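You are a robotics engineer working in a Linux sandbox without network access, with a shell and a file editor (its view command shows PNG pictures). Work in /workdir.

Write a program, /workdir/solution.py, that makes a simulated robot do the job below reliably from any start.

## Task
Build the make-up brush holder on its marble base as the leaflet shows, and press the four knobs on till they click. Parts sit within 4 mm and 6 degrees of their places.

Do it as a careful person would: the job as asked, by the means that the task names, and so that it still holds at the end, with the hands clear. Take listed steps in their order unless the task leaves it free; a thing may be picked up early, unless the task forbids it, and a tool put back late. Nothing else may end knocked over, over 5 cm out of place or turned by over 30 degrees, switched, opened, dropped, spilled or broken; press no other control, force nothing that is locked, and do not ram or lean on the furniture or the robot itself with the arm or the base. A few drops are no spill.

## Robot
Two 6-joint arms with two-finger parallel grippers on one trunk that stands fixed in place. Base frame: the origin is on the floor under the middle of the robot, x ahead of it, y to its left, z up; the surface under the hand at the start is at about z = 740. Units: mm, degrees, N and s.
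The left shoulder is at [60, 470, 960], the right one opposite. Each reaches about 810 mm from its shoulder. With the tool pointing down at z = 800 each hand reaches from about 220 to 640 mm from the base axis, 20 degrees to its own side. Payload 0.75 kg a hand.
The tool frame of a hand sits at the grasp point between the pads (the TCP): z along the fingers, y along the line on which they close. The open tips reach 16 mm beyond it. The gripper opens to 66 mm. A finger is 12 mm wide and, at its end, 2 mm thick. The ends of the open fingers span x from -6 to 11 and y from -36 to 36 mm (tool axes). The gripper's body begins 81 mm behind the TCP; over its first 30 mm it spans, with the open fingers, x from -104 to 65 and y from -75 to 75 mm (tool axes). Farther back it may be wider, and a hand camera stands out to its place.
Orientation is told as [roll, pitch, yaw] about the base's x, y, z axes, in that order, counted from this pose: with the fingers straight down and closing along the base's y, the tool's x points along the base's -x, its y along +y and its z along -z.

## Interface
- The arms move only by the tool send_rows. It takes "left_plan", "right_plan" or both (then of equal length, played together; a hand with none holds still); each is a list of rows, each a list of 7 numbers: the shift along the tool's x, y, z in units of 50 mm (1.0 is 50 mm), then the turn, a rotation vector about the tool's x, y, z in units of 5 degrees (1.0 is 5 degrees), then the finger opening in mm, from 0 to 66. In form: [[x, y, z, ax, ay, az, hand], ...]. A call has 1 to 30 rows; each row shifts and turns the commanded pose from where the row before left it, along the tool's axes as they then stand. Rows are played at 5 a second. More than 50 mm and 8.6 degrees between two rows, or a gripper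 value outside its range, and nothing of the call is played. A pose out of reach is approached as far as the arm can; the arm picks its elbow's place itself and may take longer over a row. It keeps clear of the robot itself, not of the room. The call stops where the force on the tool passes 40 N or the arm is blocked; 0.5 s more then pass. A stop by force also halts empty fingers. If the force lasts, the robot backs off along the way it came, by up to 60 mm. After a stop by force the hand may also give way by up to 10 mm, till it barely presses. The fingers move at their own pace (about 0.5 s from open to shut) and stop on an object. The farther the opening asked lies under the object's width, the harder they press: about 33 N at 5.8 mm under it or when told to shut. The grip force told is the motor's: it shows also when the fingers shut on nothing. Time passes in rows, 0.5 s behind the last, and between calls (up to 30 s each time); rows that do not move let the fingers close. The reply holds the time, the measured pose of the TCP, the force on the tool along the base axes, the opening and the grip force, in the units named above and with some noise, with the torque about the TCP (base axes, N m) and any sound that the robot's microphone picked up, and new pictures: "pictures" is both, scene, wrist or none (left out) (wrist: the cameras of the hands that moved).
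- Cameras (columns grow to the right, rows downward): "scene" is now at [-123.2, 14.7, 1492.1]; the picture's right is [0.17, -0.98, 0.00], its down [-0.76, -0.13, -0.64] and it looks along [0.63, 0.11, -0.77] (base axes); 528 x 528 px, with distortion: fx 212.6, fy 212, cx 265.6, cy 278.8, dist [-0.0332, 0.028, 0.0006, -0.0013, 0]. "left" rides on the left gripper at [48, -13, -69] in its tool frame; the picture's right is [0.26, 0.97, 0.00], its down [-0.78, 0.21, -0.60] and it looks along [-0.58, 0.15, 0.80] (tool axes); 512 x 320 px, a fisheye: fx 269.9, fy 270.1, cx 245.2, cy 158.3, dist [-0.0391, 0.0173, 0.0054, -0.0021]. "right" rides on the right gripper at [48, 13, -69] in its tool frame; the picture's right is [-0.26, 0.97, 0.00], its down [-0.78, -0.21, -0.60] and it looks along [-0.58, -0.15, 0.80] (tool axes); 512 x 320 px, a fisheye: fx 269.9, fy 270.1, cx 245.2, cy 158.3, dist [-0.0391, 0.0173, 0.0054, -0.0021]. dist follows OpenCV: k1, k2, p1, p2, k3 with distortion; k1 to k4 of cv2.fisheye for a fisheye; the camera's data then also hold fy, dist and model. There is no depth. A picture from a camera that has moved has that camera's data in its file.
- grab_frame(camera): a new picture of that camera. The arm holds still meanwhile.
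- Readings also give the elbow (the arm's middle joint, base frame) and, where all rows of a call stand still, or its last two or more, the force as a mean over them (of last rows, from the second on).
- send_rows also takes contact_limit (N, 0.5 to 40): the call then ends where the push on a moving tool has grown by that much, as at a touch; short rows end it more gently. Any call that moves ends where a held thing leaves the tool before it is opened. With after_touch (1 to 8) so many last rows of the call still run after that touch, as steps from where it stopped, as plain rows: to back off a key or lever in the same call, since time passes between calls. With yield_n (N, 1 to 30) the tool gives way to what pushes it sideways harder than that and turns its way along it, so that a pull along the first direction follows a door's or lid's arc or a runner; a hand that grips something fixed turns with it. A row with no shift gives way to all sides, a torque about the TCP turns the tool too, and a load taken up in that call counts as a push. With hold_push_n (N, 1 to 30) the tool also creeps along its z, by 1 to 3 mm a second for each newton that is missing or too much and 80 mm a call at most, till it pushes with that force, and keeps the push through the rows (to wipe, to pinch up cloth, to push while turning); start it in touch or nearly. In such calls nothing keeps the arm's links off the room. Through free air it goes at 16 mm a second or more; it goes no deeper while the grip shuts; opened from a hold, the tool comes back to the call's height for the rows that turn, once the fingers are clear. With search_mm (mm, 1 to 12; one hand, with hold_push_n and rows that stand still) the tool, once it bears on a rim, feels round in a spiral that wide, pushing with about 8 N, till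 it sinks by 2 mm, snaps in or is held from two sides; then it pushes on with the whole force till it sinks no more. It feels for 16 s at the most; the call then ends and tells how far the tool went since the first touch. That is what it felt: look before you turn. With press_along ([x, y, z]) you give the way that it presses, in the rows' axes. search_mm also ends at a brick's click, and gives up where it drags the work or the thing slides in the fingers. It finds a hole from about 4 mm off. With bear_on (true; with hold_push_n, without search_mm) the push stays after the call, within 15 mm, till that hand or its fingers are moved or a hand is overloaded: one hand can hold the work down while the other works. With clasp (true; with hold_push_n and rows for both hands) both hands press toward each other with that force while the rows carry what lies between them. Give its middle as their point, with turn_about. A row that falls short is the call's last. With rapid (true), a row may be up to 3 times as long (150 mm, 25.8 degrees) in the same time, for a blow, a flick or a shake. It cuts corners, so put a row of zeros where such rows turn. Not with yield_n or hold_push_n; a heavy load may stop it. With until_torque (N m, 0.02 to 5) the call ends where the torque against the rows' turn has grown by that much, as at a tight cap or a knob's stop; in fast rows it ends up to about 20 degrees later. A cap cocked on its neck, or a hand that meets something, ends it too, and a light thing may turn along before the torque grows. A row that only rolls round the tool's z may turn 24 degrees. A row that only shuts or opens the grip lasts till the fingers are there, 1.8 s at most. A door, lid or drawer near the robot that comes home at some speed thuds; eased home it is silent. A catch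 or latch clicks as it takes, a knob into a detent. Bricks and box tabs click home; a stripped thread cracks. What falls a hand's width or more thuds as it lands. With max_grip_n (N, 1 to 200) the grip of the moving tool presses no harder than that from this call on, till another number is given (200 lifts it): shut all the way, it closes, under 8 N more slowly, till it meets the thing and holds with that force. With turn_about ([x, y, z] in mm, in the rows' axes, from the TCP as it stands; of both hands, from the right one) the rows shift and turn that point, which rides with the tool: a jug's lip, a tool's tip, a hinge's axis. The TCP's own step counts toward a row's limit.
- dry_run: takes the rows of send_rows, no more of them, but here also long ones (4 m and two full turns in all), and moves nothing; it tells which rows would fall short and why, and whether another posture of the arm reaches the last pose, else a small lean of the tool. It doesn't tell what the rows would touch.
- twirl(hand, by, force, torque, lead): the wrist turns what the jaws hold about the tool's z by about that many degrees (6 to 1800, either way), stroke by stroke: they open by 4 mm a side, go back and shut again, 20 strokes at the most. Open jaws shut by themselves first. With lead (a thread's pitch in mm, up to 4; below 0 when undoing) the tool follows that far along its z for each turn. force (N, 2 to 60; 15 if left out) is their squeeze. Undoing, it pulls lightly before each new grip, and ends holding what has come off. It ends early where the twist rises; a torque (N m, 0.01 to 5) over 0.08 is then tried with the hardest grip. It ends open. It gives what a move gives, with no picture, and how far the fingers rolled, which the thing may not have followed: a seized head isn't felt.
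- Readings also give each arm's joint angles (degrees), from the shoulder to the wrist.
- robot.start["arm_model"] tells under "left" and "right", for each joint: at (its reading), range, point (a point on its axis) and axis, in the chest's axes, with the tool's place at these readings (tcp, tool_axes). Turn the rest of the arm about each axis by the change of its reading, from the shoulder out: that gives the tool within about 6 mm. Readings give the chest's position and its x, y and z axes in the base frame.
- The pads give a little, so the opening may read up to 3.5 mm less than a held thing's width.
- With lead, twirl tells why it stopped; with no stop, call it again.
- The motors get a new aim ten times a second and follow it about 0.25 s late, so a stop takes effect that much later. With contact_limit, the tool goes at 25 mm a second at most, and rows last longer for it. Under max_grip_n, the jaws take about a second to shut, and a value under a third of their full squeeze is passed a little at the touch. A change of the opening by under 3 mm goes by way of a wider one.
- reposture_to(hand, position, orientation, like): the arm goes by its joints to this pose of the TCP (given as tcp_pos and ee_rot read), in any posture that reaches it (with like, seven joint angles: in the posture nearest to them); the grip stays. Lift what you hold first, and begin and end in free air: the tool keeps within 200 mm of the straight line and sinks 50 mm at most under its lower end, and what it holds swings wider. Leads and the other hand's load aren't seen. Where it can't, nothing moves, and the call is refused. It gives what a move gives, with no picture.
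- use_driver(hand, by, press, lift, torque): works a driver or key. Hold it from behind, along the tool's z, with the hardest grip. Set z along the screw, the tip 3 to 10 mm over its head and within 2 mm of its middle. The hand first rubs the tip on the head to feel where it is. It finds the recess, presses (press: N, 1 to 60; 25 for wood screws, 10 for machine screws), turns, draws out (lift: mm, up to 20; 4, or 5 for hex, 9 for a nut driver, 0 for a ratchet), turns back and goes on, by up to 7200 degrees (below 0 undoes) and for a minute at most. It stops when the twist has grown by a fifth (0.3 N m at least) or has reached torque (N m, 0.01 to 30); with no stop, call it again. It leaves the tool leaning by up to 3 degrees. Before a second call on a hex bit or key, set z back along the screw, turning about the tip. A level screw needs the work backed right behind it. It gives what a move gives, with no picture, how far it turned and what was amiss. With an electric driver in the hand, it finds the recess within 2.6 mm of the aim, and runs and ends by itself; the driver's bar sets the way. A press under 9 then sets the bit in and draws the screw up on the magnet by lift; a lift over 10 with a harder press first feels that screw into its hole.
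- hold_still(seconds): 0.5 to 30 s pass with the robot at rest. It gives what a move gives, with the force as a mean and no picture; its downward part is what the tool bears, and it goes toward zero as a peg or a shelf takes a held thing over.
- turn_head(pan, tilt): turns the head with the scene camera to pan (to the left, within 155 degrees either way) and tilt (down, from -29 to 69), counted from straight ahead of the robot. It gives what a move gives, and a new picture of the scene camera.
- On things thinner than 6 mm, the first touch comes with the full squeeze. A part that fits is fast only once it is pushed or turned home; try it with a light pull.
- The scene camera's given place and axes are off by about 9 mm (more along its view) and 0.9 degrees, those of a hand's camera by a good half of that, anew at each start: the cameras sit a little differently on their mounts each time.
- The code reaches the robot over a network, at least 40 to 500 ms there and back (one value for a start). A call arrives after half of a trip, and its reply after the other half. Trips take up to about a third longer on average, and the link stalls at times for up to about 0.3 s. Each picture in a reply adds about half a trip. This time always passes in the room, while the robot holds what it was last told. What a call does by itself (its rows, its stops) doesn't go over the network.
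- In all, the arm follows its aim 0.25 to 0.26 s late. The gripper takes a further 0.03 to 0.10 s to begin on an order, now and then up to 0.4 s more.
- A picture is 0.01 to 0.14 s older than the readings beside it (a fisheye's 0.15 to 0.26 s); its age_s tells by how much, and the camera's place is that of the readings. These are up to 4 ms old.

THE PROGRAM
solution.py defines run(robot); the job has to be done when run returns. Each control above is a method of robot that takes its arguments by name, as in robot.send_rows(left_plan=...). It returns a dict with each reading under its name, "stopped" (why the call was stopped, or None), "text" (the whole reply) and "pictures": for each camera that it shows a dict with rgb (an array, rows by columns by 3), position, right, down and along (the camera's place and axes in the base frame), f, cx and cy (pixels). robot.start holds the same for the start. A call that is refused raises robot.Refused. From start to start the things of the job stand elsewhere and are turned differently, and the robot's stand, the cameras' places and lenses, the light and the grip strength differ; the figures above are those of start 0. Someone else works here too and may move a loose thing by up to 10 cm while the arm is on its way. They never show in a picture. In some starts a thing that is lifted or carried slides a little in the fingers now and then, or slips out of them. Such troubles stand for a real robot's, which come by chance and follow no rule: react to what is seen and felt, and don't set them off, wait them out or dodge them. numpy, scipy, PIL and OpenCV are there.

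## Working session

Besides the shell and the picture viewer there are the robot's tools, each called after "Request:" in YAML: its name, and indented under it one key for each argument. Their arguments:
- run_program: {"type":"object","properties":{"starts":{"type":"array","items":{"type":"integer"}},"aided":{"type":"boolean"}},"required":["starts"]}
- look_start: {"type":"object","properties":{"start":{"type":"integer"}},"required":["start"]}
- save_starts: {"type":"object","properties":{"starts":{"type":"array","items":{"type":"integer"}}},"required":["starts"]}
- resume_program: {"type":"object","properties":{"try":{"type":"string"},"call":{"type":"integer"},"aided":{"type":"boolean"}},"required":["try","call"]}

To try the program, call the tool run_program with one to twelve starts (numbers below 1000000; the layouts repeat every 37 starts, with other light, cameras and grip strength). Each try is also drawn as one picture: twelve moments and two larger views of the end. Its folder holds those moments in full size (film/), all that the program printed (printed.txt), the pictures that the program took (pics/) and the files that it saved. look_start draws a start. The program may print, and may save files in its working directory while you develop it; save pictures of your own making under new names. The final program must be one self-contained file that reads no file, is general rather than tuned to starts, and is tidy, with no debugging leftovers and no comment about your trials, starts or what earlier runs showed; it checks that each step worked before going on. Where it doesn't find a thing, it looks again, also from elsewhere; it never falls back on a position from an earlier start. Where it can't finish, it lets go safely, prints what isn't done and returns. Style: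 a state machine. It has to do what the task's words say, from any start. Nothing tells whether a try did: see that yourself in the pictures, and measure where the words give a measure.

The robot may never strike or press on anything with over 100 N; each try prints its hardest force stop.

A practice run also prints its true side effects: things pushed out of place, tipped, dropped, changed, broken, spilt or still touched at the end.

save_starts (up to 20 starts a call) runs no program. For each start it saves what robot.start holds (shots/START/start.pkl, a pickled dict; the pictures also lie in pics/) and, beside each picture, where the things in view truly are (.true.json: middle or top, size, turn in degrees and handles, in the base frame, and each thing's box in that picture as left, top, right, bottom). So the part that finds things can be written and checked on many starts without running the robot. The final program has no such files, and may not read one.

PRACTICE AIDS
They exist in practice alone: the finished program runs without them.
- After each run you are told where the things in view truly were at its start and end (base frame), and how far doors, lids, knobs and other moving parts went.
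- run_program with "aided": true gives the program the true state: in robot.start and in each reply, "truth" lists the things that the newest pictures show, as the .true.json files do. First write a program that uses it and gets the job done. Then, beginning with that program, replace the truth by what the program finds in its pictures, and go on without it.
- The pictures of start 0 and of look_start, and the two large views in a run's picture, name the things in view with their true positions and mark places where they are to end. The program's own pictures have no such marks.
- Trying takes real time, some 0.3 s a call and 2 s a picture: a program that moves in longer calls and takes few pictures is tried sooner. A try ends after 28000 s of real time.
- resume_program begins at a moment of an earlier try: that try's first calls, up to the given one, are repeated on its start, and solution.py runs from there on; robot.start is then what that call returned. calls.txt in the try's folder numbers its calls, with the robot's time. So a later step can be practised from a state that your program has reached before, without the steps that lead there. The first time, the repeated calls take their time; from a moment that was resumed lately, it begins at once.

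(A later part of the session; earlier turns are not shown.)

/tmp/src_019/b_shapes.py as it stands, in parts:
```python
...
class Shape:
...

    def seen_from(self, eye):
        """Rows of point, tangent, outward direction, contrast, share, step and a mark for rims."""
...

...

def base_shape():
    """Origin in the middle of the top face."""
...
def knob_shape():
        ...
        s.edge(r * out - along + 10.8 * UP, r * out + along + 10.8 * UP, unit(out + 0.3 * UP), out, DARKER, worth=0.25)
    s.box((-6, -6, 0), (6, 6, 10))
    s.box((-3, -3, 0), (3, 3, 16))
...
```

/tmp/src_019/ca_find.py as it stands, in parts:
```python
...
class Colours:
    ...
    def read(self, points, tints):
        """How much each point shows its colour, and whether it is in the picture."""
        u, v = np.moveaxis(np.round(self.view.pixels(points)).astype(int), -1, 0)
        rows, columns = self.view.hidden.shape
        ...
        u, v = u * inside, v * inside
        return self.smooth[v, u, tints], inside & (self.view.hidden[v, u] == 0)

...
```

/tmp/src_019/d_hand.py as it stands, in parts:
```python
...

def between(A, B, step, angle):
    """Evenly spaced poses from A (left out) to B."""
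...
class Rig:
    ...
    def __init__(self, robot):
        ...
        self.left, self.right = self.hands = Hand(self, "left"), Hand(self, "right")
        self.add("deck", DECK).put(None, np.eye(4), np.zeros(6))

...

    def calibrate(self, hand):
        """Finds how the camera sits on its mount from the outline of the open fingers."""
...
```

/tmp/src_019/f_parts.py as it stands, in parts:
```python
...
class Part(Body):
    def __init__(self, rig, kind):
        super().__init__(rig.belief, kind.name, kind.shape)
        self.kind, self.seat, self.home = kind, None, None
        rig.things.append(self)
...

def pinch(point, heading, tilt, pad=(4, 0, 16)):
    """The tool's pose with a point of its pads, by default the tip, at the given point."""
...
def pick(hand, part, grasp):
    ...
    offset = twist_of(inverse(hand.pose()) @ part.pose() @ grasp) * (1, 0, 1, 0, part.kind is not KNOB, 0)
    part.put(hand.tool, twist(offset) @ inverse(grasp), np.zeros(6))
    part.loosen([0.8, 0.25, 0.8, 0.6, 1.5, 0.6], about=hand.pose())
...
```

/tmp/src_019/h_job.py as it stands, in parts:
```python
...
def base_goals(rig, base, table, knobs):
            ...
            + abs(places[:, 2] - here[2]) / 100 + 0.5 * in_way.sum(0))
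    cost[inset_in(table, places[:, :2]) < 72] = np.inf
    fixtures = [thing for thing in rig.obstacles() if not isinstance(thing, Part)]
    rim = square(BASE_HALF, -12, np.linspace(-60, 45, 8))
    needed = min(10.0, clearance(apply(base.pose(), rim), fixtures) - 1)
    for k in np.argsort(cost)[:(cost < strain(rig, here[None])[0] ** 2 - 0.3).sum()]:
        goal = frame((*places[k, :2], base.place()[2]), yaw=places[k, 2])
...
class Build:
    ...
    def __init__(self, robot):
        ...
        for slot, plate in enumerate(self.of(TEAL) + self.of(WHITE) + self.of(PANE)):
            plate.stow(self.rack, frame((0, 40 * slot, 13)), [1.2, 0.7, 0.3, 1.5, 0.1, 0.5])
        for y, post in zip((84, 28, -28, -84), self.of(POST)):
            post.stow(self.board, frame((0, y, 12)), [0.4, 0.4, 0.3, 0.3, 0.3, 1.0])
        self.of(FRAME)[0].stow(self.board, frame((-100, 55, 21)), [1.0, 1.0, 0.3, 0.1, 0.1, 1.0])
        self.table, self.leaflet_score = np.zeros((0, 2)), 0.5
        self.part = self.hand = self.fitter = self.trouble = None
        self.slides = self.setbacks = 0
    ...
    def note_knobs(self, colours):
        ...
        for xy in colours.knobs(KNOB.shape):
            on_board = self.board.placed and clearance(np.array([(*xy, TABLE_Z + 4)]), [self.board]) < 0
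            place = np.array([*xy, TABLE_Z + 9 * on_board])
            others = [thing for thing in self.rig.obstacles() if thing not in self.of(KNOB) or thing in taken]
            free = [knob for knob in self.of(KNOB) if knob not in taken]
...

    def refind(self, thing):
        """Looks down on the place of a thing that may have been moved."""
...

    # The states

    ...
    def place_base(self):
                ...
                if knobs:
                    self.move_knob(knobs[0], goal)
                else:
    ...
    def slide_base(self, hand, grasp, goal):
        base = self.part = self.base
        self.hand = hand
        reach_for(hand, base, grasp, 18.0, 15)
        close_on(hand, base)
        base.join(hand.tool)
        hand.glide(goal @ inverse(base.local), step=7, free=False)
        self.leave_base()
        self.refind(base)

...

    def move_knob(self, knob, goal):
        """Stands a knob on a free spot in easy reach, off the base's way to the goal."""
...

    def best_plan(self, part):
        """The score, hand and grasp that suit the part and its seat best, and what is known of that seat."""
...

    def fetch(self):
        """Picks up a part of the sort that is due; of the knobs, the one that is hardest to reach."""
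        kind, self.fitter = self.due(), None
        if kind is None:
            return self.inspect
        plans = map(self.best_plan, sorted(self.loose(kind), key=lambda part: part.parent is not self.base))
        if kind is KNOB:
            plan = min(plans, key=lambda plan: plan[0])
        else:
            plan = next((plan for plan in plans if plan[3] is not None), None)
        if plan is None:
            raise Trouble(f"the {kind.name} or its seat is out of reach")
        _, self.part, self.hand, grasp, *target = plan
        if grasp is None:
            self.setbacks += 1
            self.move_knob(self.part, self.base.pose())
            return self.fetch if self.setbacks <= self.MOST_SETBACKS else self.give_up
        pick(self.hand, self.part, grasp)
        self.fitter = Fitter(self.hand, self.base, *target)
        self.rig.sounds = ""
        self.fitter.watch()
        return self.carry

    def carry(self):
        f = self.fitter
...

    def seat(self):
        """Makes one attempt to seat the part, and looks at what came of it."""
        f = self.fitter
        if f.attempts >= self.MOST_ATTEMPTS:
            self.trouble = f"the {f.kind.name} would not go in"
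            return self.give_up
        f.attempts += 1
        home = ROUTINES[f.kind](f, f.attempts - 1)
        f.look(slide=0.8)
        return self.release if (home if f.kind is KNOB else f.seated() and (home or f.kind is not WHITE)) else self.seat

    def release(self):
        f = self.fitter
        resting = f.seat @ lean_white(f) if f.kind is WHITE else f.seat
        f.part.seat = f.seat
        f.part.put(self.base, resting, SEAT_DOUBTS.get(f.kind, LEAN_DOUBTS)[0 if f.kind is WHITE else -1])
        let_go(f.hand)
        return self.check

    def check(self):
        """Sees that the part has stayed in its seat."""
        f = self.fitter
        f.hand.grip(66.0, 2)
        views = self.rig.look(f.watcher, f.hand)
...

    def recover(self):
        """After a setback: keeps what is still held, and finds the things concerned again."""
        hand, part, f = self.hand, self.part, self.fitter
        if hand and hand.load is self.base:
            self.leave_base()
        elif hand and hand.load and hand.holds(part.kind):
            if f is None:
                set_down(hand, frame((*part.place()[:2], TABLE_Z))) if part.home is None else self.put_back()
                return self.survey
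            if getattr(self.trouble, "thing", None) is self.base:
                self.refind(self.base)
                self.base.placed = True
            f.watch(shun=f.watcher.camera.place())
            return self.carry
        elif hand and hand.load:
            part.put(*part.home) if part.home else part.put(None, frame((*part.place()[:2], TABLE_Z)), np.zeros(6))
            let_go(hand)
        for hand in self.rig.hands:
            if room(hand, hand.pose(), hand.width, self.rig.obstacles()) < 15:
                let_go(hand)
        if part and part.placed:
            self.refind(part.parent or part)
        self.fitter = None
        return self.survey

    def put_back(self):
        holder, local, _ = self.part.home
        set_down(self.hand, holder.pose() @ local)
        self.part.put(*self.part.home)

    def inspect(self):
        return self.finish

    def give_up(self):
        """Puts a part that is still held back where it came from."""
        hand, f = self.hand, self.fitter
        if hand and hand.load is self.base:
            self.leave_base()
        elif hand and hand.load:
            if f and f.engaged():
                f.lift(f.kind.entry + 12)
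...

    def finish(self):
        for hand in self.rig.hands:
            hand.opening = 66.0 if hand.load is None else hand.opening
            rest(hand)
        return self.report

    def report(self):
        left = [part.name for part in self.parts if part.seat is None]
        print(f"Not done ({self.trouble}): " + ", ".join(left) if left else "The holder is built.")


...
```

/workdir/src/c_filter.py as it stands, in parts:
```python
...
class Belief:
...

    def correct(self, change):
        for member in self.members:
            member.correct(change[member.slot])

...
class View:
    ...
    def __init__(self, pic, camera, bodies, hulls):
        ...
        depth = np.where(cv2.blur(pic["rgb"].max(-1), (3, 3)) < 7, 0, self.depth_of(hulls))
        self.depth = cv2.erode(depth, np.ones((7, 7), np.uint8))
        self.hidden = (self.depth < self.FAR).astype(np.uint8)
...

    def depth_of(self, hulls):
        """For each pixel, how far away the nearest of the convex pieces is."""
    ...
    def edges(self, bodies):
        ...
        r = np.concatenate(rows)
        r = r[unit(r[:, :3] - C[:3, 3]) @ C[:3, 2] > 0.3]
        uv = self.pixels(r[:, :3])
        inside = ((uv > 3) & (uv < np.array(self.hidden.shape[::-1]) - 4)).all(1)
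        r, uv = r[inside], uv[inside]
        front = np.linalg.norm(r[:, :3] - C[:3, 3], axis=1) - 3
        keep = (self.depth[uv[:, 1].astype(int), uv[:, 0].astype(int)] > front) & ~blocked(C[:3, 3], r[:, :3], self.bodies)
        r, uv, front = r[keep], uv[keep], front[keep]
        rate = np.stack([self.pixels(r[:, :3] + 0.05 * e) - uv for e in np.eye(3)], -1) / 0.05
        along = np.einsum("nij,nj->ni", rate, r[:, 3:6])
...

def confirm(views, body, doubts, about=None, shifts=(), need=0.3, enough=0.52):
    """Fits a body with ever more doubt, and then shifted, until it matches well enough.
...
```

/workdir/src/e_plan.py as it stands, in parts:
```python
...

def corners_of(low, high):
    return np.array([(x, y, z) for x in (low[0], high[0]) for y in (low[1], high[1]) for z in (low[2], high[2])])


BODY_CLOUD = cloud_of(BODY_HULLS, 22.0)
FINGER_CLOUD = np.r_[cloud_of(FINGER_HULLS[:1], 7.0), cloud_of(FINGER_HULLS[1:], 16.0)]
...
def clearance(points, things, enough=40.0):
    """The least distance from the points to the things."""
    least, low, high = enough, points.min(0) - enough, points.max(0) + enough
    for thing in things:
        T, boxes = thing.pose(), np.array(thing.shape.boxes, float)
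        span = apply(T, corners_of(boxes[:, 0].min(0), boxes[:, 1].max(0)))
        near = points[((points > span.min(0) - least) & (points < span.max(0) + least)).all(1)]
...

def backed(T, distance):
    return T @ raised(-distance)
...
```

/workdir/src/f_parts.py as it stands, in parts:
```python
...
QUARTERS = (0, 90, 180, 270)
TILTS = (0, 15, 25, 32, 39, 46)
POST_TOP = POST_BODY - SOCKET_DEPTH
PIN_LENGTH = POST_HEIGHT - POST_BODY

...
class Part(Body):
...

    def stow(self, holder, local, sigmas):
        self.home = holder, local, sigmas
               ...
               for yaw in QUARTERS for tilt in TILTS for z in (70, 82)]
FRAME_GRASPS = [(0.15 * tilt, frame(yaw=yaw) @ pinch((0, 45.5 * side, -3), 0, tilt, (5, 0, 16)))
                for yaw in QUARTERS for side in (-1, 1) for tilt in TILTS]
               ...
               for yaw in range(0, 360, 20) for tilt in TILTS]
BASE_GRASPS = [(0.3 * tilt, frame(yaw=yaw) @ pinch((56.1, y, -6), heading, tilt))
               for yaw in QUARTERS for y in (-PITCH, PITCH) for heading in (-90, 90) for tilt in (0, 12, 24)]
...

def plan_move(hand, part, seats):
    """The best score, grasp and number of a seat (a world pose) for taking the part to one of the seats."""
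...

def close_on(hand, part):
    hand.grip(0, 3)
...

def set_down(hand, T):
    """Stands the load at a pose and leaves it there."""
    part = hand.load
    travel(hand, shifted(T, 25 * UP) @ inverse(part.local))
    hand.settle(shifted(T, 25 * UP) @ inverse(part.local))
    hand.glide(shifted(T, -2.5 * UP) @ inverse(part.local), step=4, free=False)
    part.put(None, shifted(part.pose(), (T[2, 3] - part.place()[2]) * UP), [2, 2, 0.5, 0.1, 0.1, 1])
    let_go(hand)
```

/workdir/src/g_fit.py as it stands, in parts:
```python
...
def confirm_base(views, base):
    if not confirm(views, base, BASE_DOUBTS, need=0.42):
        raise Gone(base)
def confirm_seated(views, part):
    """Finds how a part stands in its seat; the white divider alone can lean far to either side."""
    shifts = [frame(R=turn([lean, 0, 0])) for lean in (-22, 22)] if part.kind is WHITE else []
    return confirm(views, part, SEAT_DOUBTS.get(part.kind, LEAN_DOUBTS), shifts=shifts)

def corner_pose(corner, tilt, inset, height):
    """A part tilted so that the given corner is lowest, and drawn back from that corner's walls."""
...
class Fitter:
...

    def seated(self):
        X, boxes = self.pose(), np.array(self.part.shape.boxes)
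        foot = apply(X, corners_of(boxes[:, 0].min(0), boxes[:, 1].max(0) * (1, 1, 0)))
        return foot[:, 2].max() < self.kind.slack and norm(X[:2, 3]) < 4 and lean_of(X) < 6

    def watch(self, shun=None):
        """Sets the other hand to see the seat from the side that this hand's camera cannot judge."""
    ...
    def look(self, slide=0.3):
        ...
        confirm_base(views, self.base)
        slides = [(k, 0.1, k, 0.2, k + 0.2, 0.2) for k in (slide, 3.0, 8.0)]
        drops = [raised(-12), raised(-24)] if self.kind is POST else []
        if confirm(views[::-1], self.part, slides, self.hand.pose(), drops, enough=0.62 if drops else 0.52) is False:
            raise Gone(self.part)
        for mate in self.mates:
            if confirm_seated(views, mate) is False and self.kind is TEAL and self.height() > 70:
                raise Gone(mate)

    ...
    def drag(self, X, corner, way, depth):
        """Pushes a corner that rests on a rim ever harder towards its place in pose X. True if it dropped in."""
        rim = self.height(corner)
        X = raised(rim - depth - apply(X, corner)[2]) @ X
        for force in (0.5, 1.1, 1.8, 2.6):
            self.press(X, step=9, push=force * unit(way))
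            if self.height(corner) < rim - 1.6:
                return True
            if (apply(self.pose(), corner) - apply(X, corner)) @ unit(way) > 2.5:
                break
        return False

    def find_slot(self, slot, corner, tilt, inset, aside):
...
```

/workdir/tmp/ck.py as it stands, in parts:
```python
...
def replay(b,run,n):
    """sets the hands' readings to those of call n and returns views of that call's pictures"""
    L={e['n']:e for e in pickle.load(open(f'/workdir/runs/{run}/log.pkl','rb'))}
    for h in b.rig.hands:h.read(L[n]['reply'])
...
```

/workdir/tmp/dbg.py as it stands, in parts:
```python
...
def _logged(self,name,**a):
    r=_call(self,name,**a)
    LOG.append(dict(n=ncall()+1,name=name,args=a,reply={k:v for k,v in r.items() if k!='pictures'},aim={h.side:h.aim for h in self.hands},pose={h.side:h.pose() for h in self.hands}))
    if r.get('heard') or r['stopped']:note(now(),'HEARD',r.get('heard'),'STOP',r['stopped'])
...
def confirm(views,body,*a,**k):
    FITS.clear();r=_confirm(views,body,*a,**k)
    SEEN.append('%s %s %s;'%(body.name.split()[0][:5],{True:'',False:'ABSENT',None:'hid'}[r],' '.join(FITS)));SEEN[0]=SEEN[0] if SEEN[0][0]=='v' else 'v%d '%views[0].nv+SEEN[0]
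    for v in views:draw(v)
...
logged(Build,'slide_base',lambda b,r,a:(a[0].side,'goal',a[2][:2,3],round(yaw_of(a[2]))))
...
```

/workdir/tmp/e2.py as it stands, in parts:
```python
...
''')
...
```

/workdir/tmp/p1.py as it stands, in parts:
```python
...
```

View /workdir/tmp/m.png

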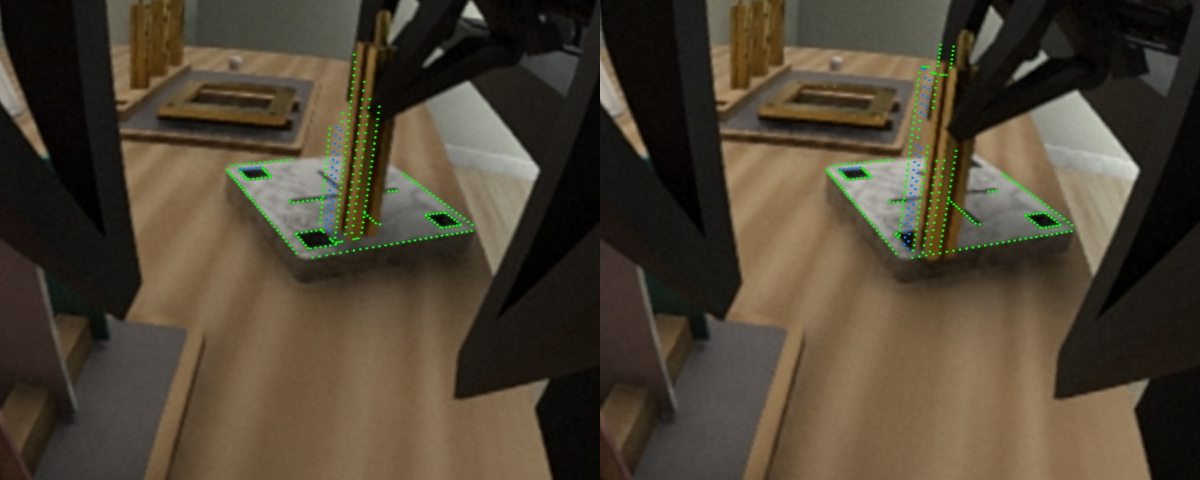

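```bash
cd /workdir; cat > tmp/e3.py <<'E'
import sys;sys.path.insert(0,'/workdir/tmp')
from sub import *
# ---- filter
cut('src/c_filter.py','def confirm(views',None,'''def guess(body, doubt, about=None, shift=np.eye(4)):
    """A function that moves the body by the shift and makes its pose less certain."""
    def make():
        body.local = body.local @ shift
        body.loosen(doubt, about)

    return make


def confirm(views, body, guesses, need=0.3, enough=0.52, bias=0.08):
    """Fits a body under one guess after another until it matches well enough, and keeps the best.

    Gives the guess's number counted from 1, False if the body is not there, and None if it is hidden.
    """
    belief = body.belief
    start, most, chosen = belief.save(), -np.inf, False
    for number, make in enumerate(guesses, 1):
        belief.restore(start)
        make()
        fitted = [view for view in views if view.fit([body], need if number == 1 else max(need, 0.4))]
        total = sum(view.exposed for view in views)
        matched = sum(view.support * view.exposed for view in fitted)
        surplus = matched - 0.3 * sum(view.exposed for view in fitted)
        if number == 1:
            best, exposed = belief.save(), max(view.exposed for view in views)
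        if fitted and surplus > most + (chosen == 1) * bias * (total + 6):
            best, most, chosen = belief.save(), surplus, number
        if exposed < 3 or matched > enough * total:
            break
    belief.restore(best)
    return chosen or (False if exposed > 5 else None)
''')
sub('src/c_filter.py','''    def correct(self, change):
        self.local = self.local + change
''','''    def loosen(self):
        """Gives up some of what has been learnt of the joints' offsets."""
        self.belief.cov[self.slot, self.slot] += np.diag(np.square(0.45 * np.array(self.ERROR_SIGMAS)))

    def correct(self, change):
        self.local = self.local + change
''')
# ---- shapes
sub('src/b_shapes.py','''    def seen_from(self''','''    def span(self):
        boxes = np.array(self.boxes, float)
        return boxes[:, 0].min(0), boxes[:, 1].max(0)

    def filling(self, rng, count):
        """Random points inside the part, most of them near its faces."""
        boxes = np.array(self.boxes, float)
        sizes = np.sqrt(np.prod(boxes[:, 1] - boxes[:, 0], axis=1))
        low, high = np.moveaxis(rng.choice(boxes, count, p=sizes / sizes.sum()), 1, 0)
        return low + 1 + (high - low - 2) * rng.beta(0.5, 0.5, (count, 3))

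    def seen_from(self''')
sub('src/b_shapes.py','''def base_shape():''','''def corners_of(low, high):
    return np.array([(x, y, z) for x in (low[0], high[0]) for y in (low[1], high[1]) for z in (low[2], high[2])])


def base_shape():''')
cut('src/e_plan.py','def corners_of','BODY_CLOUD =','')
sub('src/e_plan.py','corners_of(boxes[:, 0].min(0), boxes[:, 1].max(0))','corners_of(*thing.shape.span())')
sub('src/e_plan.py','least, low, high = enough, points.min(0) - enough, points.max(0) + enough','least = enough')
sub('src/b_shapes.py','''    s.box((-6, -6, 0), (6, 6, 10))''','''    s.ring((0, 0), 3.2, 0, facing=-1, hole=True, count=8, crease=DARKER, rim=DARKER)
    s.box((-6, -6, 0), (6, 6, 10))''')
# ---- search in space
open('/workdir/src/cb_hunt.py','w').write('''

# ---------------------------------------------------------------- finding a part that lies anyhow

class Hunt:
    """Seeks a part, in any pose, where several views show its colour and no known thing accounts for it."""

    TURNS = Rotation.create_group("O").as_matrix()

    def __init__(self, shots, part, known):
        self.shots, self.part, self.rng = shots, part, np.random.default_rng(0)
        self.tint, self.middle = int(part.shape.dots[0, 3]), np.mean(part.shape.span(), 0)
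        self.dots = part.shape.filling(self.rng, 70) - self.middle
        self.depths = [self.depth_of(shot.view, known) for shot in shots]

    def depth_of(self, view, known):
        """How far the view is free; not at all where a known thing has a like colour."""
        def hulls(things):
            return [apply(thing.pose(), corners_of(*box)) for thing in things for box in thing.shape.boxes]

        alike = (GREY, PALE) if self.tint == GREY else (self.tint,)
        twins = view.depth_of(hulls(thing for thing in known if np.isin(thing.shape.dots[:1, 3], alike).any()))
        twins = cv2.erode(twins, np.ones((5, 5), np.uint8)) < view.FAR
        return np.where(twins, 0, np.minimum(view.depth, view.depth_of(hulls(known)) + 8))

    def evidence(self, points):
        """From 0 to 1, how much the views together show the colour at each point."""
        product = 1.0
        for shot, depth in zip(self.shots, self.depths):
            u, v, inside = shot.view.cells(points)
            seen = inside & (depth[v, u] > np.linalg.norm(points - shot.view.camera.place(), axis=-1))
            product = product * np.where(seen, 0.03 + 0.97 * shot.smooth[v, u, self.tint], 0.45)
        return product ** (1 / len(self.shots)) * (points[..., 2] > TABLE_Z - 2)

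    def score(self, turns, places):
        return self.evidence(self.dots @ np.swapaxes(turns, -1, -2) + places[..., None, :]).mean(-1)

    def poses(self, centre, reach):
        """Poses at which the part fills its colour best."""
        rng = self.rng
        points = rng.uniform((-reach, -reach, 0), (reach, reach, 130), (200000, 3)) + (*centre[:2], TABLE_Z)
        values = self.evidence(points)
        points = points[values > max(0.55, 0.7 * values.max())]
        if not len(points):
            return []
        turns = Rotation.from_quat(rng.normal(size=(6000, 4))).as_matrix()
        places = rng.choice(points, 6000) - np.einsum("nij,nj->ni", turns, rng.choice(self.dots, 6000))
        best = np.argsort(-self.score(turns, places))[:40]
        turns, places, each = turns[best], places[best], np.arange(40)
        for width in np.geomspace(8, 0.7, 22):
            steps = rng.normal(0, width, (40, 20, 6)) * (np.arange(20) > 0)[:, None]
            tried = Rotation.from_rotvec(steps[..., 3:].reshape(-1, 3) * 1.6, degrees=True).as_matrix()
            turns, places = tried.reshape(40, 20, 3, 3) @ turns[:, None], places[:, None] + steps[..., :3]
            scores = self.score(turns, places)
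            turns, places, scores = (values[each, scores.argmax(1)] for values in (turns, places, scores))
        poses = []
        for k in np.argsort(-scores)[:min(3, (scores > 0.52).sum())]:
            twins = turns[k] @ self.TURNS
            twins = twins[self.score(twins, places[k]) > scores[k] - 0.15]
            poses += [frame(places[k], R) @ frame(-self.middle) for R in twins]
        return poses

    def find(self, centre, reach):
        """Places the part at the pose whose edges match best. False if none does."""
        part, views, belief = self.part, [shot.view for shot in self.shots], self.part.belief
        start, best, most = belief.save(), None, 4.0
        for T in self.poses(centre, reach):
            belief.restore(start)
            part.put(None, T, np.zeros(6))
            part.loosen([3, 3, 3, 4, 4, 10], T @ frame(self.middle))
            fitted = [view for view in views if view.fit([part], need=0.36)]
            surplus = sum((view.support - 0.3) * view.exposed for view in fitted) * (1 + 0.02 * T[2, 2])
            if len(fitted) > 1 and surplus > most:
                best, most = belief.save(), surplus
        belief.restore(best or start)
        part.placed = best is not None
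        return part.placed
''')
sub('src/c_filter.py','''    def depth_of(self''','''    def cells(self, points):
        """The columns and rows at which points show, and whether they are in the picture."""
        u, v = np.moveaxis(np.round(self.pixels(points)).astype(int), -1, 0)
        inside = (u >= 0) & (u < self.image.shape[1]) & (v >= 0) & (v < self.image.shape[0])
        return u * inside, v * inside, inside

    def depth_of(self''')
cut('src/ca_find.py','        u, v = np.moveaxis(np.round(self.view.pixels','        return self.smooth[v, u, tints]','        u, v, inside = self.view.cells(points)\n')
sub('src/c_filter.py','''        r = r[unit(r[:, :3] - C[:3, 3]) @ C[:3, 2] > 0.3]
        uv = self.pixels(r[:, :3])
        inside = ((uv > 3) & (uv < np.array(self.hidden.shape[::-1]) - 4)).all(1)
        r, uv = r[inside], uv[inside]
        front = np.linalg.norm(r[:, :3] - C[:3, 3], axis=1) - 3
        keep = (self.depth[uv[:, 1].astype(int), uv[:, 0].astype(int)] > front) & ~blocked(C[:3, 3], r[:, :3], self.bodies)
        r, uv, front = r[keep], uv[keep], front[keep]
''','''        u, v, inside = self.cells(r[:, :3])
        front = np.linalg.norm(r[:, :3] - C[:3, 3], axis=1) - 3
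        keep = inside & (self.depth[v, u] > front) & (unit(r[:, :3] - C[:3, 3]) @ C[:3, 2] > 0.3)
        keep[keep] = ~blocked(C[:3, 3], r[keep, :3], {*self.bodies, *bodies})
        r, uv, front = r[keep], self.pixels(r[keep, :3]), front[keep]
''')
sub('src/c_filter.py','self.depth = cv2.erode(depth, np.ones((7, 7), np.uint8))','self.depth = cv2.erode(depth, np.ones((7, 7), np.uint8), borderValue=0)')
# ---- hand
sub('src/d_hand.py','''        self.add("deck", DECK)''','''        self.stands = [Body(self.belief, "stand") for _ in range(3)]
        self.add("deck", DECK)''')
sub('src/d_hand.py','''    def calibrate(self''','''    def shoot(self, hand, stand):
        """The colours of a view whose camera stays behind on a stand when the hand moves on."""
        shot = Colours(self.look(hand)[0], self.woods)
        stand.put(hand.camera, np.eye(4), np.zeros(6))
        stand.join(None)
        shot.view.camera = stand
        return shot

    def calibrate(self''')
sub('src/e_plan.py','''def backed(''','''def make_way(hand, *poses):
    """Draws the other hand back if its arm is too near to these poses."""
    other = hand.rig.other(hand)
    if min(arm_gap(arm_spheres(hand, T), arm_spheres(other, other.pose())) for T in poses) < 25:
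        rest(other)


def backed(''')
# ---- parts
sub('src/f_parts.py','''TILTS = (0, 15, 25, 32, 39, 46)
''','''TILTS = (0, 15, 25, 32, 39, 46)
STEEP_TILTS = (-75, -60, -53, 46, 53, 60, 75, 90)  # for parts that lie on their sides
''')
sub('src/f_parts.py','''FRAME_GRASPS =''','''POST_GRASPS += [(0.2 * abs(tilt) + 2, pinch((0, 0, z), yaw, tilt, (3, 0, 11.5)))
                for yaw in QUARTERS for tilt in STEEP_TILTS for z in (52, 66, 80)]
FRAME_GRASPS =''')
sub('src/f_parts.py','''BASE_GRASPS =''','''KNOB_GRASPS += [(0.2 * abs(tilt) + 2, pinch((0, 0, 6.5), yaw, tilt, (3, 0, 12.5)))
                for yaw in range(0, 360, 20) for tilt in STEEP_TILTS]
BASE_GRASPS =''')
sub('src/f_parts.py','''    def stow(self''','''    def centre(self):
        return apply(self.pose(), np.mean(self.shape.span(), 0))

    def stow(self''')
cut('src/f_parts.py','def plan_move','def close_on','''def lying(part, floor, heading):
    """The pose of a post or knob that lies with its middle over a point of the floor, its head along heading."""
    half = KNOB_RADIUS if part.kind is KNOB else POST_HALF
    return frame(floor + half * UP, yaw=heading) @ frame(R=turn([0, 90, 0])) @ frame(-np.mean(part.shape.span(), 0))


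def plan_move(hand, part, seats):
    """The best score, grasp and number of a seat (a world pose) for taking the part to one of the seats."""
    kind, things, best = part.kind, hand.rig.obstacles(part), (-np.inf, None, None)
    for cost, grasp in kind.grasps:
        G = part.pose() @ grasp
        cost += 15 * abs(G[2, 1])
        if G[2, 2] > -0.5 or 17 - cost < best[0]:
            continue
        spare = min(ease(hand, G), ease(hand, shifted(G, 60 * UP)) + 5, 18)
        if spare < 0 or 6 + 0.6 * spare - cost < best[0]:
            continue
        free = min(6, *(room(hand, backed(G, back), kind.opening, things) for back in (0, 25, 50)))
        for index, seat in enumerate(seats if free > -0.5 else []):
            X = seat @ grasp
            both = min(spare, ease(hand, X), ease(hand, shifted(X, (kind.entry + 12) * UP)) + 3)
            score = 0.6 * both - cost - abs(hand.angles(X)[5]) / 60
            if both > 0 and score + free > best[0]:
                least = min(free, room(hand, X, kind.width + 10, things))
                if least > -0.5 and score + least > best[0]:
                    best = score + least, grasp, index
    return best


def sight(hand, part, doubt):
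    """Checks with the hand's camera that the part is still there, and finds just where."""
    view, = hand.rig.look(hand)
    level = np.array([1, 1, 0.3, 0.5, 0.5, 0.6] if part.kind is not KNOB else [2, 2, 0.3, 0, 0, 4])
    guesses = [guess(part, k * level, frame(part.place())) for k in (doubt, 4)]
    if part.kind is KNOB:
        guesses += knob_guesses(part, 2 * level)
    number = confirm([view], part, guesses, need=0.64 if part.kind is BASE else 0.3, enough=0.52 + 0.2 * (part.kind is KNOB))
    if not number or Colours(view, hand.rig.woods).shows(part) is False:
        raise Gone(part)
    if number > 2:
        raise Turned(f"the {part.name} lies another way")


def knob_guesses(knob, doubt):
    """Guesses that a knob stands, or lies in one of the directions in which it is not thought to."""
    middle, now = knob.centre(), knob.pose()
    floor = middle - (8.0 if lean_of(now) < 45 else KNOB_RADIUS) * UP
    poses = [frame(floor)] + [lying(knob, floor, heading) for heading in range(0, 360, 30)]
    return [guess(knob, doubt, frame(middle), inverse(now) @ T) for T in poses if T[:3, 2] @ now[:3, 2] < 0.9]


def reach_for(hand, part, grasp, opening, near):
    """Brings the open fingers round the part, with a look from afar and one from near."""
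    make_way(hand, part.pose() @ grasp, backed(part.pose() @ grasp, 60))
    hand.opening = opening + 14
    travel(hand, backed(part.pose() @ grasp, 60))
    sight(hand, part, 1.0)
    hand.opening = opening
    hand.glide(backed(part.pose() @ grasp, near))
    sight(hand, part, 0.3)
    hand.settle(backed(part.pose() @ grasp, near), slack=(near / 15, 2.5))
    hand.glide(part.pose() @ grasp, step=near / 4)


''')
cut('src/f_parts.py','def set_down',None,'''def set_down(hand, T):
    """Lowers the load to a pose and leaves it there."""
    part = hand.load
    above = shifted(T, 25 * UP) @ inverse(part.local)
    make_way(hand, above, T @ inverse(part.local))
    travel(hand, above)
    hand.settle(above)
    hand.glide(shifted(T, -2.5 * UP) @ inverse(part.local), step=4, free=False)
    part.put(None, shifted(T, (part.place() - T[:3, 3]) * (1, 1, 0)), np.zeros(6))
    part.loosen([2, 2, 0.5, 0.1, 0.1, 1], frame(part.place()))
    let_go(hand)
''')
sub('src/d_hand.py','''def between(''','''class Turned(Trouble):
    """A part has been found to lie otherwise than was thought, so that its grasp has to be chosen anew."""


def between(''')
# ---- fitting
sub('src/g_fit.py','confirm(views, base, BASE_DOUBTS, need=0.42)','confirm(views, base, [guess(base, doubt) for doubt in BASE_DOUBTS], need=0.42)')
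cut('src/g_fit.py','    shifts = [frame(R=turn([lean','def corner_pose','''    doubts = SEAT_DOUBTS.get(part.kind, LEAN_DOUBTS)
    guesses = [guess(part, doubt) for doubt in doubts]
    if part.kind is WHITE:
        guesses += [guess(part, doubts[-1], shift=frame(R=turn([lean, 0, 0]))) for lean in (-22, 22)]
    return confirm(views, part, guesses)


''')
cut('src/g_fit.py','        slides = [(k, 0.1','        for mate in self.mates:','''        slides = [(k, 0.1, k, 0.2, k + 0.2, 0.2) for k in (slide, 3.0, 8.0)]
        guesses = [guess(self.part, doubt, self.hand.pose()) for doubt in slides] + [self.hand.chain.loosen]
        if self.kind is POST:
            guesses += [guess(self.part, slides[1], self.hand.pose(), raised(-drop)) for drop in (12, 24)]
        if confirm(views[::-1], self.part, guesses, enough=0.62 if self.kind is POST else 0.52) is False:
            raise Gone(self.part)
''')
cut('src/g_fit.py','''        """Pushes a corner that rests''','''            if self.height(corner) < rim - 1.6:''','''        """Pushes a corner that rests on a rim ever harder towards its place in pose X. True if it dropped in.

        Each push goes sideways first and down afterwards, since the joints' friction differs for the two.
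        """
        rim = self.height(corner)
        X = raised(rim - apply(X, corner)[2]) @ X
        for force in (0.5, 1.1, 1.8, 2.6):
            self.press(X, step=9, push=force * unit(way) - 1.5 * UP)
            if self.height(corner) > rim - 1.6:
                self.press(raised(-depth) @ X, step=9, push=force * unit(way))
''')
cut('src/g_fit.py','        X, boxes = self.pose()','        return foot[','''        X, (low, high) = self.pose(), self.part.shape.span()
        foot = apply(X, corners_of(low, high * (1, 1, 0)))
''')
E
python tmp/e3.py; cat dev/build.py
```

```text
import sys,glob
parts=sorted(glob.glob('/workdir/src/*.py'))
s=''.join(open(p).read() for p in parts)
open('/workdir/dev/core.py','w').write(s)
if len(sys.argv)>1:
    open('/workdir/solution.py','w').write(s+''.join('\n\n'+open(p).read() for p in sys.argv[1:] if p!='final'))
```

```bash
cd /workdir; cat > tmp/e4.py <<'E'
import sys;sys.path.insert(0,'/workdir/tmp')
from sub import *
cut('src/f_parts.py','def plan_move','def sight(','''def grips(hand, part):
    """The grasps with which the hand can take the part: cost, degrees to spare, clearance and grasp."""
    things = hand.rig.obstacles(part)
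    for cost, grasp in part.kind.grasps:
        G = part.pose() @ grasp
        if G[2, 2] < -0.5 and abs(G[2, 1]) < 0.6:
            spare = min(ease(hand, G), ease(hand, shifted(G, 60 * UP)) + 5, 18)
            free = spare > 0 and min(6, *(room(hand, backed(G, back), part.kind.opening, things) for back in (0, 25, 50)))
            if spare > 0 and free > -0.5:
                yield cost + 15 * abs(G[2, 1]), spare, free, grasp


def plan_move(hand, part, seats, options=None):
    """The best score, grasp and number of a seat (a world pose) for taking the part to one of the seats."""
    kind, things, best = part.kind, hand.rig.obstacles(part), (-np.inf, None, None)
    for cost, spare, free, grasp in grips(hand, part) if options is None else options:
        if lean_of(part.pose()) < 5 and 17 - cost < best[0]:
            break
        for index, seat in enumerate(seats if 0.6 * spare + free - cost > best[0] else []):
            X = seat @ grasp
            both = min(spare, ease(hand, X), ease(hand, shifted(X, (kind.entry + 12) * UP)) + 3)
            score = 0.6 * both - cost - abs(hand.angles(X)[5]) / 60
            if both > 0 and score + free > best[0]:
                least = min(free, room(hand, X, kind.width + 10, things))
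                if least > -0.5 and score + least > best[0]:
                    best = score + least, grasp, index
    return best


def stages(part, spot):
    """The ways in which the part can be left on a spot of the table, each as a list of like poses."""
    if part.kind is KNOB:
        yield [frame(spot, yaw=yaw) for yaw in range(0, 360, 40)]
    if part.kind is POST or part.kind is KNOB and lean_of(part.pose()) > 45:
        for heading in range(0, 360, 30):
            yield [lying(part, spot, heading) @ frame(yaw=yaw) for yaw in QUARTERS]
    if part.kind is FRAME:
        yield [frame(spot, yaw=yaw) for yaw in range(0, 360, 30)]


''')
cut('src/f_parts.py','    def stow(self','def pinch(','''    def go_back(self):
        """Is taken to be where it was picked up."""
        self.put(*self.origin, [0.6, 0.6, 0.3, 1.0, 1.0, 1.0])


''')
sub('src/f_parts.py','self.kind, self.seat, self.home = kind, None, None','self.kind, self.seat, self.origin = kind, None, None')
sub('src/f_parts.py','''    part.put(hand.tool, twist(offset)''','''    part.origin = part.parent, part.local
    part.put(hand.tool, twist(offset)''')
J='src/h_job.py'
sub(J,'plate.stow(','plate.put(');sub(J,'post.stow(','post.put(');sub(J,'[0].stow(','[0].put(')
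sub(J,'''    cost[inset_in(table, places[:, :2]) < 72] = np.inf
''','''    slight = (np.linalg.norm(places[:, :2] - here[:2], axis=1) < 25) & (abs(places[:, 2] - here[2]) < 12)
    cost[slight | (inset_in(table, places[:, :2]) < 72)] = np.inf
''')
sub(J,'(cost < strain(rig, here[None])[0] ** 2 - 0.3)','(cost < 0.8 * strain(rig, here[None])[0] ** 2 - 0.2)')
sub(J,'''        self.part = self.hand = self.fitter = self.trouble = None''','''        self.part = self.hand = self.fitter = self.trouble = self.last_seen = None''')
sub(J,'''            on_board = self.board.placed and clearance(np.array([(*xy, TABLE_Z + 4)]), [self.board]) < 0
            place = np.array([*xy, TABLE_Z + 9 * on_board])
''','''            holders = [holder for holder in (self.board, self.rack) if holder.placed]
            place = np.array([*xy, TABLE_Z + 9 * (clearance(np.array([(*xy, TABLE_Z + 4)]), holders) < 0)])
''')
cut(J,'    def refind(self','    # The states','''    def nearest_hand(self, place):
        return min((hand for hand in self.rig.hands if not hand.load), key=lambda hand: norm(hand.chain.shoulder - place))

    def refind(self, thing):
        """Looks down on the place of a thing that may have been moved. False if it is not found."""
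        place, yaw, members = thing.place(), yaw_of(thing.pose()), self.members(thing)
        hand = self.nearest_hand(place)
        go_look(hand, np.mean([body.place() for body in members or [thing]], 0) + 20 * UP, 300, 58)
        colours = Colours(self.rig.look(hand)[0], self.rig.woods)

        def near(places):
            return (np.linalg.norm(places[:, :2] - place[:2], axis=1) < 170) & (abs(wrap(places[:, 2] - yaw)) < 44)

        if thing in self.of(KNOB):
            thing.placed = False
            self.note_knobs(colours)
            return thing.placed
        found = locate(colours, thing, members, BASE_HEIGHT * (thing is self.base), near)
        if thing is self.base:
            self.note_knobs(colours)
        return found

    def shoot_round(self, centre, distance):
        """Views of a place from three sides."""
        hand, shots = self.nearest_hand(centre), []

        def merit(eye):
            return min([220] + [norm(eye - shot.view.camera.place()) for shot in shots]) / 60

        for stand in self.rig.stands:
            go_look(hand, centre, distance, 55, merit=merit)
            shots.append(self.rig.shoot(hand, stand))
        return shots

''')
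sub(J,'''                    self.move_knob(knobs[0], goal)''','''                    self.restage(knobs[0], goal)''')
sub(J,'''        self.hand = hand
        reach_for''','''        self.hand = hand
        make_way(hand, *(T @ grasp for T in between(base.pose(), goal, 50, 15)))
        reach_for''')
sub(J,'''        self.leave_base()
        self.refind(base)''','''        self.leave_base()
        base.placed = self.refind(base)''')
cut(J,'    def move_knob(self','    def best_plan','''    def free_spots(self, part, goal):
        """Spots of bare table in easy reach that lie off the base's way to the goal, best first."""
        rig, spots = self.rig, TABLE_CELLS[::2, ::2].reshape(-1, 3)
        size = norm(np.subtract(*part.shape.span())) / 2
        spots = spots[(inset_in(self.table, spots[:, :2]) > size + 18)
                      & (off_path(spots[:, :2], self.base.place()[:2], goal[None, :2, 3])[:, 0] > size + 133)]
        reach = np.min([np.linalg.norm((spots - hand.chain.shoulder)[:, :2], axis=1) for hand in rig.hands], 0)
        cost = np.maximum(abs(reach - 470) - 80, 0) + 0.25 * np.linalg.norm(spots - part.place(), axis=1)
        wanted = max(42, size + 12)
        free = [spot for spot in spots[np.argsort(cost)] if clearance(spot[None], rig.obstacles(part), 100) > wanted]
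        return distinct(np.reshape(free, (-1, 3)), 45.0, 25)

    def handy(self, part, T):
        """Whether the part could be taken to its seat from this pose."""
        before = part.parent, part.local
        part.parent, part.local = None, T
        grasp = self.best_plan(part)[3]
        part.parent, part.local = before
        return grasp is not None

    def restage(self, part, goal):
        """Moves a part to a free spot of the table, where it is out of the way and easier to take."""
        options = {hand: list(grips(hand, part)) for hand in self.rig.hands}
        self.part, self.hand, self.fitter, self.last_seen = part, None, None, part.centre()
        for spot in self.free_spots(part, goal):
            for poses in stages(part, spot):
                plans = [(*plan_move(hand, part, poses, options[hand]), hand) for hand in options]
                _, grasp, index, hand = max(plans, key=lambda plan: plan[0])
                if grasp is not None and (part.kind is not self.due() or self.handy(part, poses[index])):
                    self.hand = hand
                    pick(hand, part, grasp)
                    return set_down(hand, poses[index])
        raise Trouble(f"the {part.name} or its seat is out of reach")

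''')
cut(J,'    def fetch(self','    def carry(self','''    def fetch(self):
        """Picks up a part of the sort that is due: one that is astray first, and of the knobs the hardest to reach."""
        kind, self.fitter = self.due(), None
        if kind is None:
            return self.finish
        parts = sorted(self.loose(kind), key=lambda part: (part.parent is not None, -lean_of(part.pose()) // 20))
        plans = map(self.best_plan, parts)
        if kind is KNOB:
            plan = min(plans, key=lambda plan: plan[0])
        else:
            plan = next((plan for plan in plans if plan[3] is not None), None)
        if plan is None or plan[3] is None:
            self.setbacks += 1
            self.restage(plan[1] if plan else parts[0], self.base.pose())
            return self.fetch if self.setbacks <= self.MOST_SETBACKS else self.give_up
        _, self.part, self.hand, grasp, *target = plan
        self.last_seen = self.part.centre()
        pick(self.hand, self.part, grasp)
        self.fitter = Fitter(self.hand, self.base, *target)
        self.rig.sounds = ""
        self.fitter.watch()
        return self.carry

''')
cut(J,'    def seat(self','    def release(self','''    def seat(self):
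        """Makes one attempt to seat the part and looks at what came of it; now and then from a new side."""
        f = self.fitter
        if f.attempts >= self.MOST_ATTEMPTS:
            self.trouble = f"the {f.kind.name} would not go in"
            return self.give_up
        f.attempts += 1
        home = ROUTINES[f.kind](f, f.attempts - 1)
        f.look(slide=0.8)
        if home if f.kind is KNOB else f.seated() and (home or f.kind is not WHITE):
            return self.release
        if f.kind is KNOB and f.attempts == 5:
            f.lift(KNOB.entry + 15)
            self.put_back()
            return self.fetch
        return self.seat if f.attempts % 3 else self.change_view

    def change_view(self):
        f = self.fitter
        f.watch(shun=f.watcher.camera.place())
        return self.carry

''')
cut(J,'    def recover(self','    def finish(self','''    def recover(self):
        """After a setback: keeps what is still held, and has the things concerned found again."""
        hand, part, trouble = self.hand, self.part, self.trouble
        load = hand.load if hand else None
        if load is self.base:
            self.leave_base()
        elif load and hand.holds(load.kind):
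            return self.carry_on
        elif load:
            self.last_seen = part.centre()
            part.go_back()
            if part.kind is KNOB:
                part.put(None, frame((*self.last_seen[:2], TABLE_Z)), np.zeros(6))
            let_go(hand)
        for hand in self.rig.hands:
            if room(hand, hand.pose(), hand.width, self.rig.obstacles()) < 15:
                let_go(hand)
        self.fitter = None
        if isinstance(trouble, Gone) and trouble.thing is self.base or part is self.base:
            self.base.placed = self.refind(self.base)
        elif part is None or isinstance(trouble, Turned):
            pass
        elif part.kind is KNOB:
            if part.seat is None:
                self.refind(part)
        elif load or part.parent not in (self.board, self.rack) or self.setbacks > 1 or not self.refind(part.parent):
            return self.search
        return self.survey

    def carry_on(self):
        """Goes on with the part that is still in the fingers."""
        if self.fitter is None or self.setbacks > 3 and self.part.kind is KNOB:
            self.put_back()
            return self.survey
        if isinstance(self.trouble, Gone) and self.trouble.thing is self.base:
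            self.refind(self.base)
        return self.change_view

    def search(self):
        """Finds a part that has gone missing, and any of its neighbours that it has upset."""
        lost, centre = self.part, np.array([*self.last_seen[:2], TABLE_Z + 40])
        shots = self.shoot_round(centre, 240 if self.setbacks % 2 else 320)
        views = [shot.view for shot in shots]
        near = [part for part in self.parts if part.seat is None and part.kind is not KNOB and part is not lost
                and (not part.placed or norm(part.centre() - centre) < 190)]
        for part in near + [lost]:
            if part.placed:
                found = confirm(views, part, [guess(part, doubt) for doubt in LEAN_DOUBTS], need=0.48)
                shown = [shot.shows(part) for shot in shots]
                part.placed = False not in shown and (bool(found) if part is lost else found is not False)
        for view in views:
            view.bodies = self.rig.obstacles()
        seat, lost.seat = lost.seat, lost.seat if lost.placed else None
        for part in sorted(near + [lost], key=lambda part: part.kind is not FRAME):
            if not part.placed and not Hunt(shots, part, self.rig.obstacles()).find(centre, 200):
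                raise Trouble(f"the {part.name} was not found")
            for view in views:
                view.bodies = self.rig.obstacles()
        if seat is not None and at_seat(lost.kind, inverse(self.base.pose() @ seat) @ lost.pose()):
            lost.seat = seat
            lost.put(self.base, seat, LEAN_DOUBTS[-1])
        return self.survey

    def put_back(self):
        holder, local = self.part.origin
        self.fitter = None
        set_down(self.hand, local if holder is None else holder.pose() @ local)
        if holder is not None:
            self.part.go_back()

    def give_up(self):
        """Puts a part that is still held back where it came from."""
        hand, f = self.hand, self.fitter
        if hand and hand.load is self.base:
            self.leave_base()
        elif hand and hand.load:
            if f and f.engaged():
                f.lift(f.kind.entry + 12)
            self.put_back()
        return self.finish

''')
cut(J,'    def finish(self','    def report(self','''    def finish(self):
        for hand in self.rig.hands:
            if hand.load:
                let_go(hand)
        for hand in self.rig.hands:
            hand.opening = 66.0
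            rest(hand)
        return self.report

''')
cut('src/g_fit.py','    def seated(self','    def watch(self','''    def seated(self):
        return at_seat(self.kind, self.pose())

''')
sub('src/g_fit.py','''def corner_pose(''','''def at_seat(kind, X):
    """Whether a part at this pose in its seat's frame is all the way down."""
    low, high = kind.shape.span()
    foot = apply(X, corners_of(low, high * (1, 1, 0)))
    return foot[:, 2].max() < kind.slack and norm(X[:2, 3]) < 4 and lean_of(X) < 6


def corner_pose(''')
D='tmp/dbg.py'
sub(D,"logged(Build,'move_knob',lambda b,r,a:(a[0].place(),))","logged(Build,'restage',lambda b,r,a:(a[0].name,a[0].place(),round(lean_of(a[0].pose()))))\nlogged(Hunt,'find',lambda h,r,a:(h.part.name,r,h.part.centre(),h.part.pose()[:3,2].round(2).tolist()))")
sub(D,"{True:'',False:'ABSENT',None:'hid'}[r],' '.join(FITS))","{1:'',False:'ABSENT',None:'hid'}.get(r,'#%s'%r),' '.join(FITS[:12]))")
sub(D,"'recover','inspect',","'recover','search','carry_on','change_view',")
sub(D,"if name in('fetch','carry','recover','place_base')","if name in('fetch','carry','recover','place_base','search')")
sub(D,"part.place(),'tilt',round(lean_of(g@frame(R=DOWN))))","part.place(),'lean',round(lean_of(part.pose())),'tilt',round(lean_of(g@frame(R=DOWN))))")
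sub('tmp/s.py',"elif r.startswith('move_knob'):o='mk'\n        elif r.startswith('== rescue'):o='rescue'","elif r.startswith('restage'):o='mv'\n        elif r.startswith('find'):o='hunt'+('' if 'True' in r else '-')\n        elif r.startswith('== search'):o='search'\n        elif r.startswith('DROP'):o=r[:20]")
E
python tmp/e4.py; python dev/build.py tmp/dbg.py; cd tmp; cat > t3.py <<'E'
from ck import *
import re,time
for run in sys.argv[1:]:
    L=open(f'/workdir/runs/{run}/log.txt').read().split('\n')
    LG={e['n']:e for e in pickle.load(open(f'/workdir/runs/{run}/log.pkl','rb'))}
    o=[]
    for i,l in enumerate(L):
        if 'pick knob' in l and 'knob  ' in L[i+1] and 'ABSENT' not in L[i+1] and 'TROUBLE' not in L[i+2]:
            n=int(l[1:].split()[0]);b,_=S.restore(f'/workdir/runs/{run}/ck_{n:04d}.pkl')
            for k in b.of(KNOB):k.shape=KNOB.shape
            p=np.array(re.search(r'\[([^\]]*)\] tilt',l)[1].split(),float)
            k=min(b.loose(KNOB),key=lambda k:norm(k.place()-p));h=getattr(b.rig,l.split()[4])
            for m,d in zip([m for m in LG if m>n and LG[m]['args'].get('pictures')=='wrist'][:2],(1,.3)):
                v,=replay(b,run,m);level=np.array([2,2,.3,0,0,4]);s=b.rig.belief.save();r=[]
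                gs=[guess(k,x*level,frame(k.place())) for x in(d,4)]+knob_guesses(k,2*level)
                for g in gs:
                    b.rig.belief.restore(s);g();v.fit([k],.3);r.append(((v.support-.3)*v.exposed,v.support))
                b.rig.belief.restore(s);num=confirm([v],k,gs,enough=.72)
                o.append('%.1f(%.2f)/%.1f(%.2f)%s'%(*max(r[:2]),*max(r[2:]),'' if num==1 else '#%s %.0f'%(num,bearing(k.pose()[:3,2]))))
    print(run[9:],*o)
E
python t3.py 019_start{3,0,1,2,4,7,8,9,10,11,19}
```

```text
3 2.6(0.86)/2.5(0.56) 3.1(0.87)/2.1(0.48) 2.1(0.55)/2.3(0.59) 2.0(0.54)/2.2(0.59)
0 2.3(0.59)/1.2(0.42) 3.1(0.62)/0.3(0.33) 3.5(0.69)/0.8(0.38) 3.3(0.64)/-0.2(0.28) 2.0(0.51)/0.6(0.36) 2.0(0.51)/-0.1(0.29) 3.6(0.76)/1.5(0.43) 4.0(0.74)/1.4(0.43) 2.0(0.74)/2.1(0.49) 2.6(0.79)/1.3(0.42)
1 4.5(0.78)/1.0(0.41) 4.3(0.76)/0.9(0.42) 4.0(0.72)/0.8(0.39) 2.9(0.61)/0.5(0.35) 3.9(0.69)/0.9(0.39) 3.0(0.63)/0.2(0.32) 3.4(0.71)/1.9(0.48) 3.8(0.72)/0.7(0.36)
2 3.4(0.77)/2.3(0.50) 3.6(0.70)/1.1(0.41) 3.0(0.62)/0.4(0.35) 2.7(0.59)/-0.0(0.30) 4.2(0.73)/2.9(0.59) 3.3(0.67)/1.4(0.46) 3.5(0.76)/2.0(0.52) 3.8(0.71)/2.0(0.52) 2.2(0.78)/2.7(0.55) 2.8(0.79)/1.5(0.43)
4 3.1(0.63)/0.1(0.31) 2.5(0.55)/0.2(0.32) 3.7(0.70)/0.5(0.36) 3.5(0.67)/0.4(0.35) 4.1(0.75)/1.4(0.45) 3.9(0.72)/0.9(0.41) 3.1(0.68)/1.5(0.44) 3.8(0.69)/0.9(0.39) 3.2(0.68)/1.2(0.42) 3.6(0.67)/1.1(0.40)
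7 4.1(0.72)/-0.3(0.27) 3.3(0.65)/1.2(0.42) 3.8(0.69)/1.3(0.43) 3.1(0.63)/0.1(0.31) 3.8(0.77)/1.9(0.47) 3.8(0.73)/2.0(0.50) 3.3(0.71)/1.9(0.51) 3.8(0.72)/1.8(0.49)
8 3.6(0.73)/1.6(0.44) 3.1(0.63)/0.9(0.38) 1.4(0.44)/-0.2(0.28) 0.7(0.37)/-0.8(0.21) 2.4(0.55)/0.6(0.36) 3.3(0.65)/0.4(0.34) 3.8(0.72)/1.4(0.44) 3.4(0.68)/0.8(0.39) 3.3(0.73)/1.5(0.43) 3.4(0.67)/0.9(0.38)
9 2.9(0.73)/1.3(0.47) 1.7(0.58)/0.8(0.43) 2.9(0.60)/-0.1(0.29) 2.2(0.53)/-0.0(0.30) 2.7(0.60)/0.3(0.34) 2.3(0.55)/-0.1(0.29) 3.8(0.77)/1.8(0.46) 4.0(0.72)/1.7(0.48)
10 4.1(0.75)/1.2(0.42) 3.8(0.73)/1.5(0.45) 4.2(0.77)/1.4(0.45) 3.8(0.72)/0.9(0.41) 1.5(0.73)/2.4(0.53) 3.0(0.83)/1.9(0.51)#2 0 2.5(0.82)/2.3(0.54) 2.6(0.79)/1.4(0.42)
11 2.5(0.57)/0.5(0.36) 1.9(0.51)/-0.7(0.24) 2.7(0.63)/1.5(0.43) 3.0(0.63)/0.7(0.36) 3.3(0.65)/0.9(0.39) 3.2(0.65)/0.4(0.34) 2.6(0.58)/0.2(0.33) 2.8(0.61)/-0.1(0.29)
19 4.1(0.79)/1.1(0.41) 4.2(0.77)/1.8(0.47) 3.0(0.60)/1.0(0.41) 2.6(0.59)/-0.0(0.30) 3.0(0.73)/1.1(0.41) 3.4(0.71)/0.9(0.40) 1.6(0.62)/2.3(0.54) 2.1(0.65)/1.3(0.44)#2 0
```

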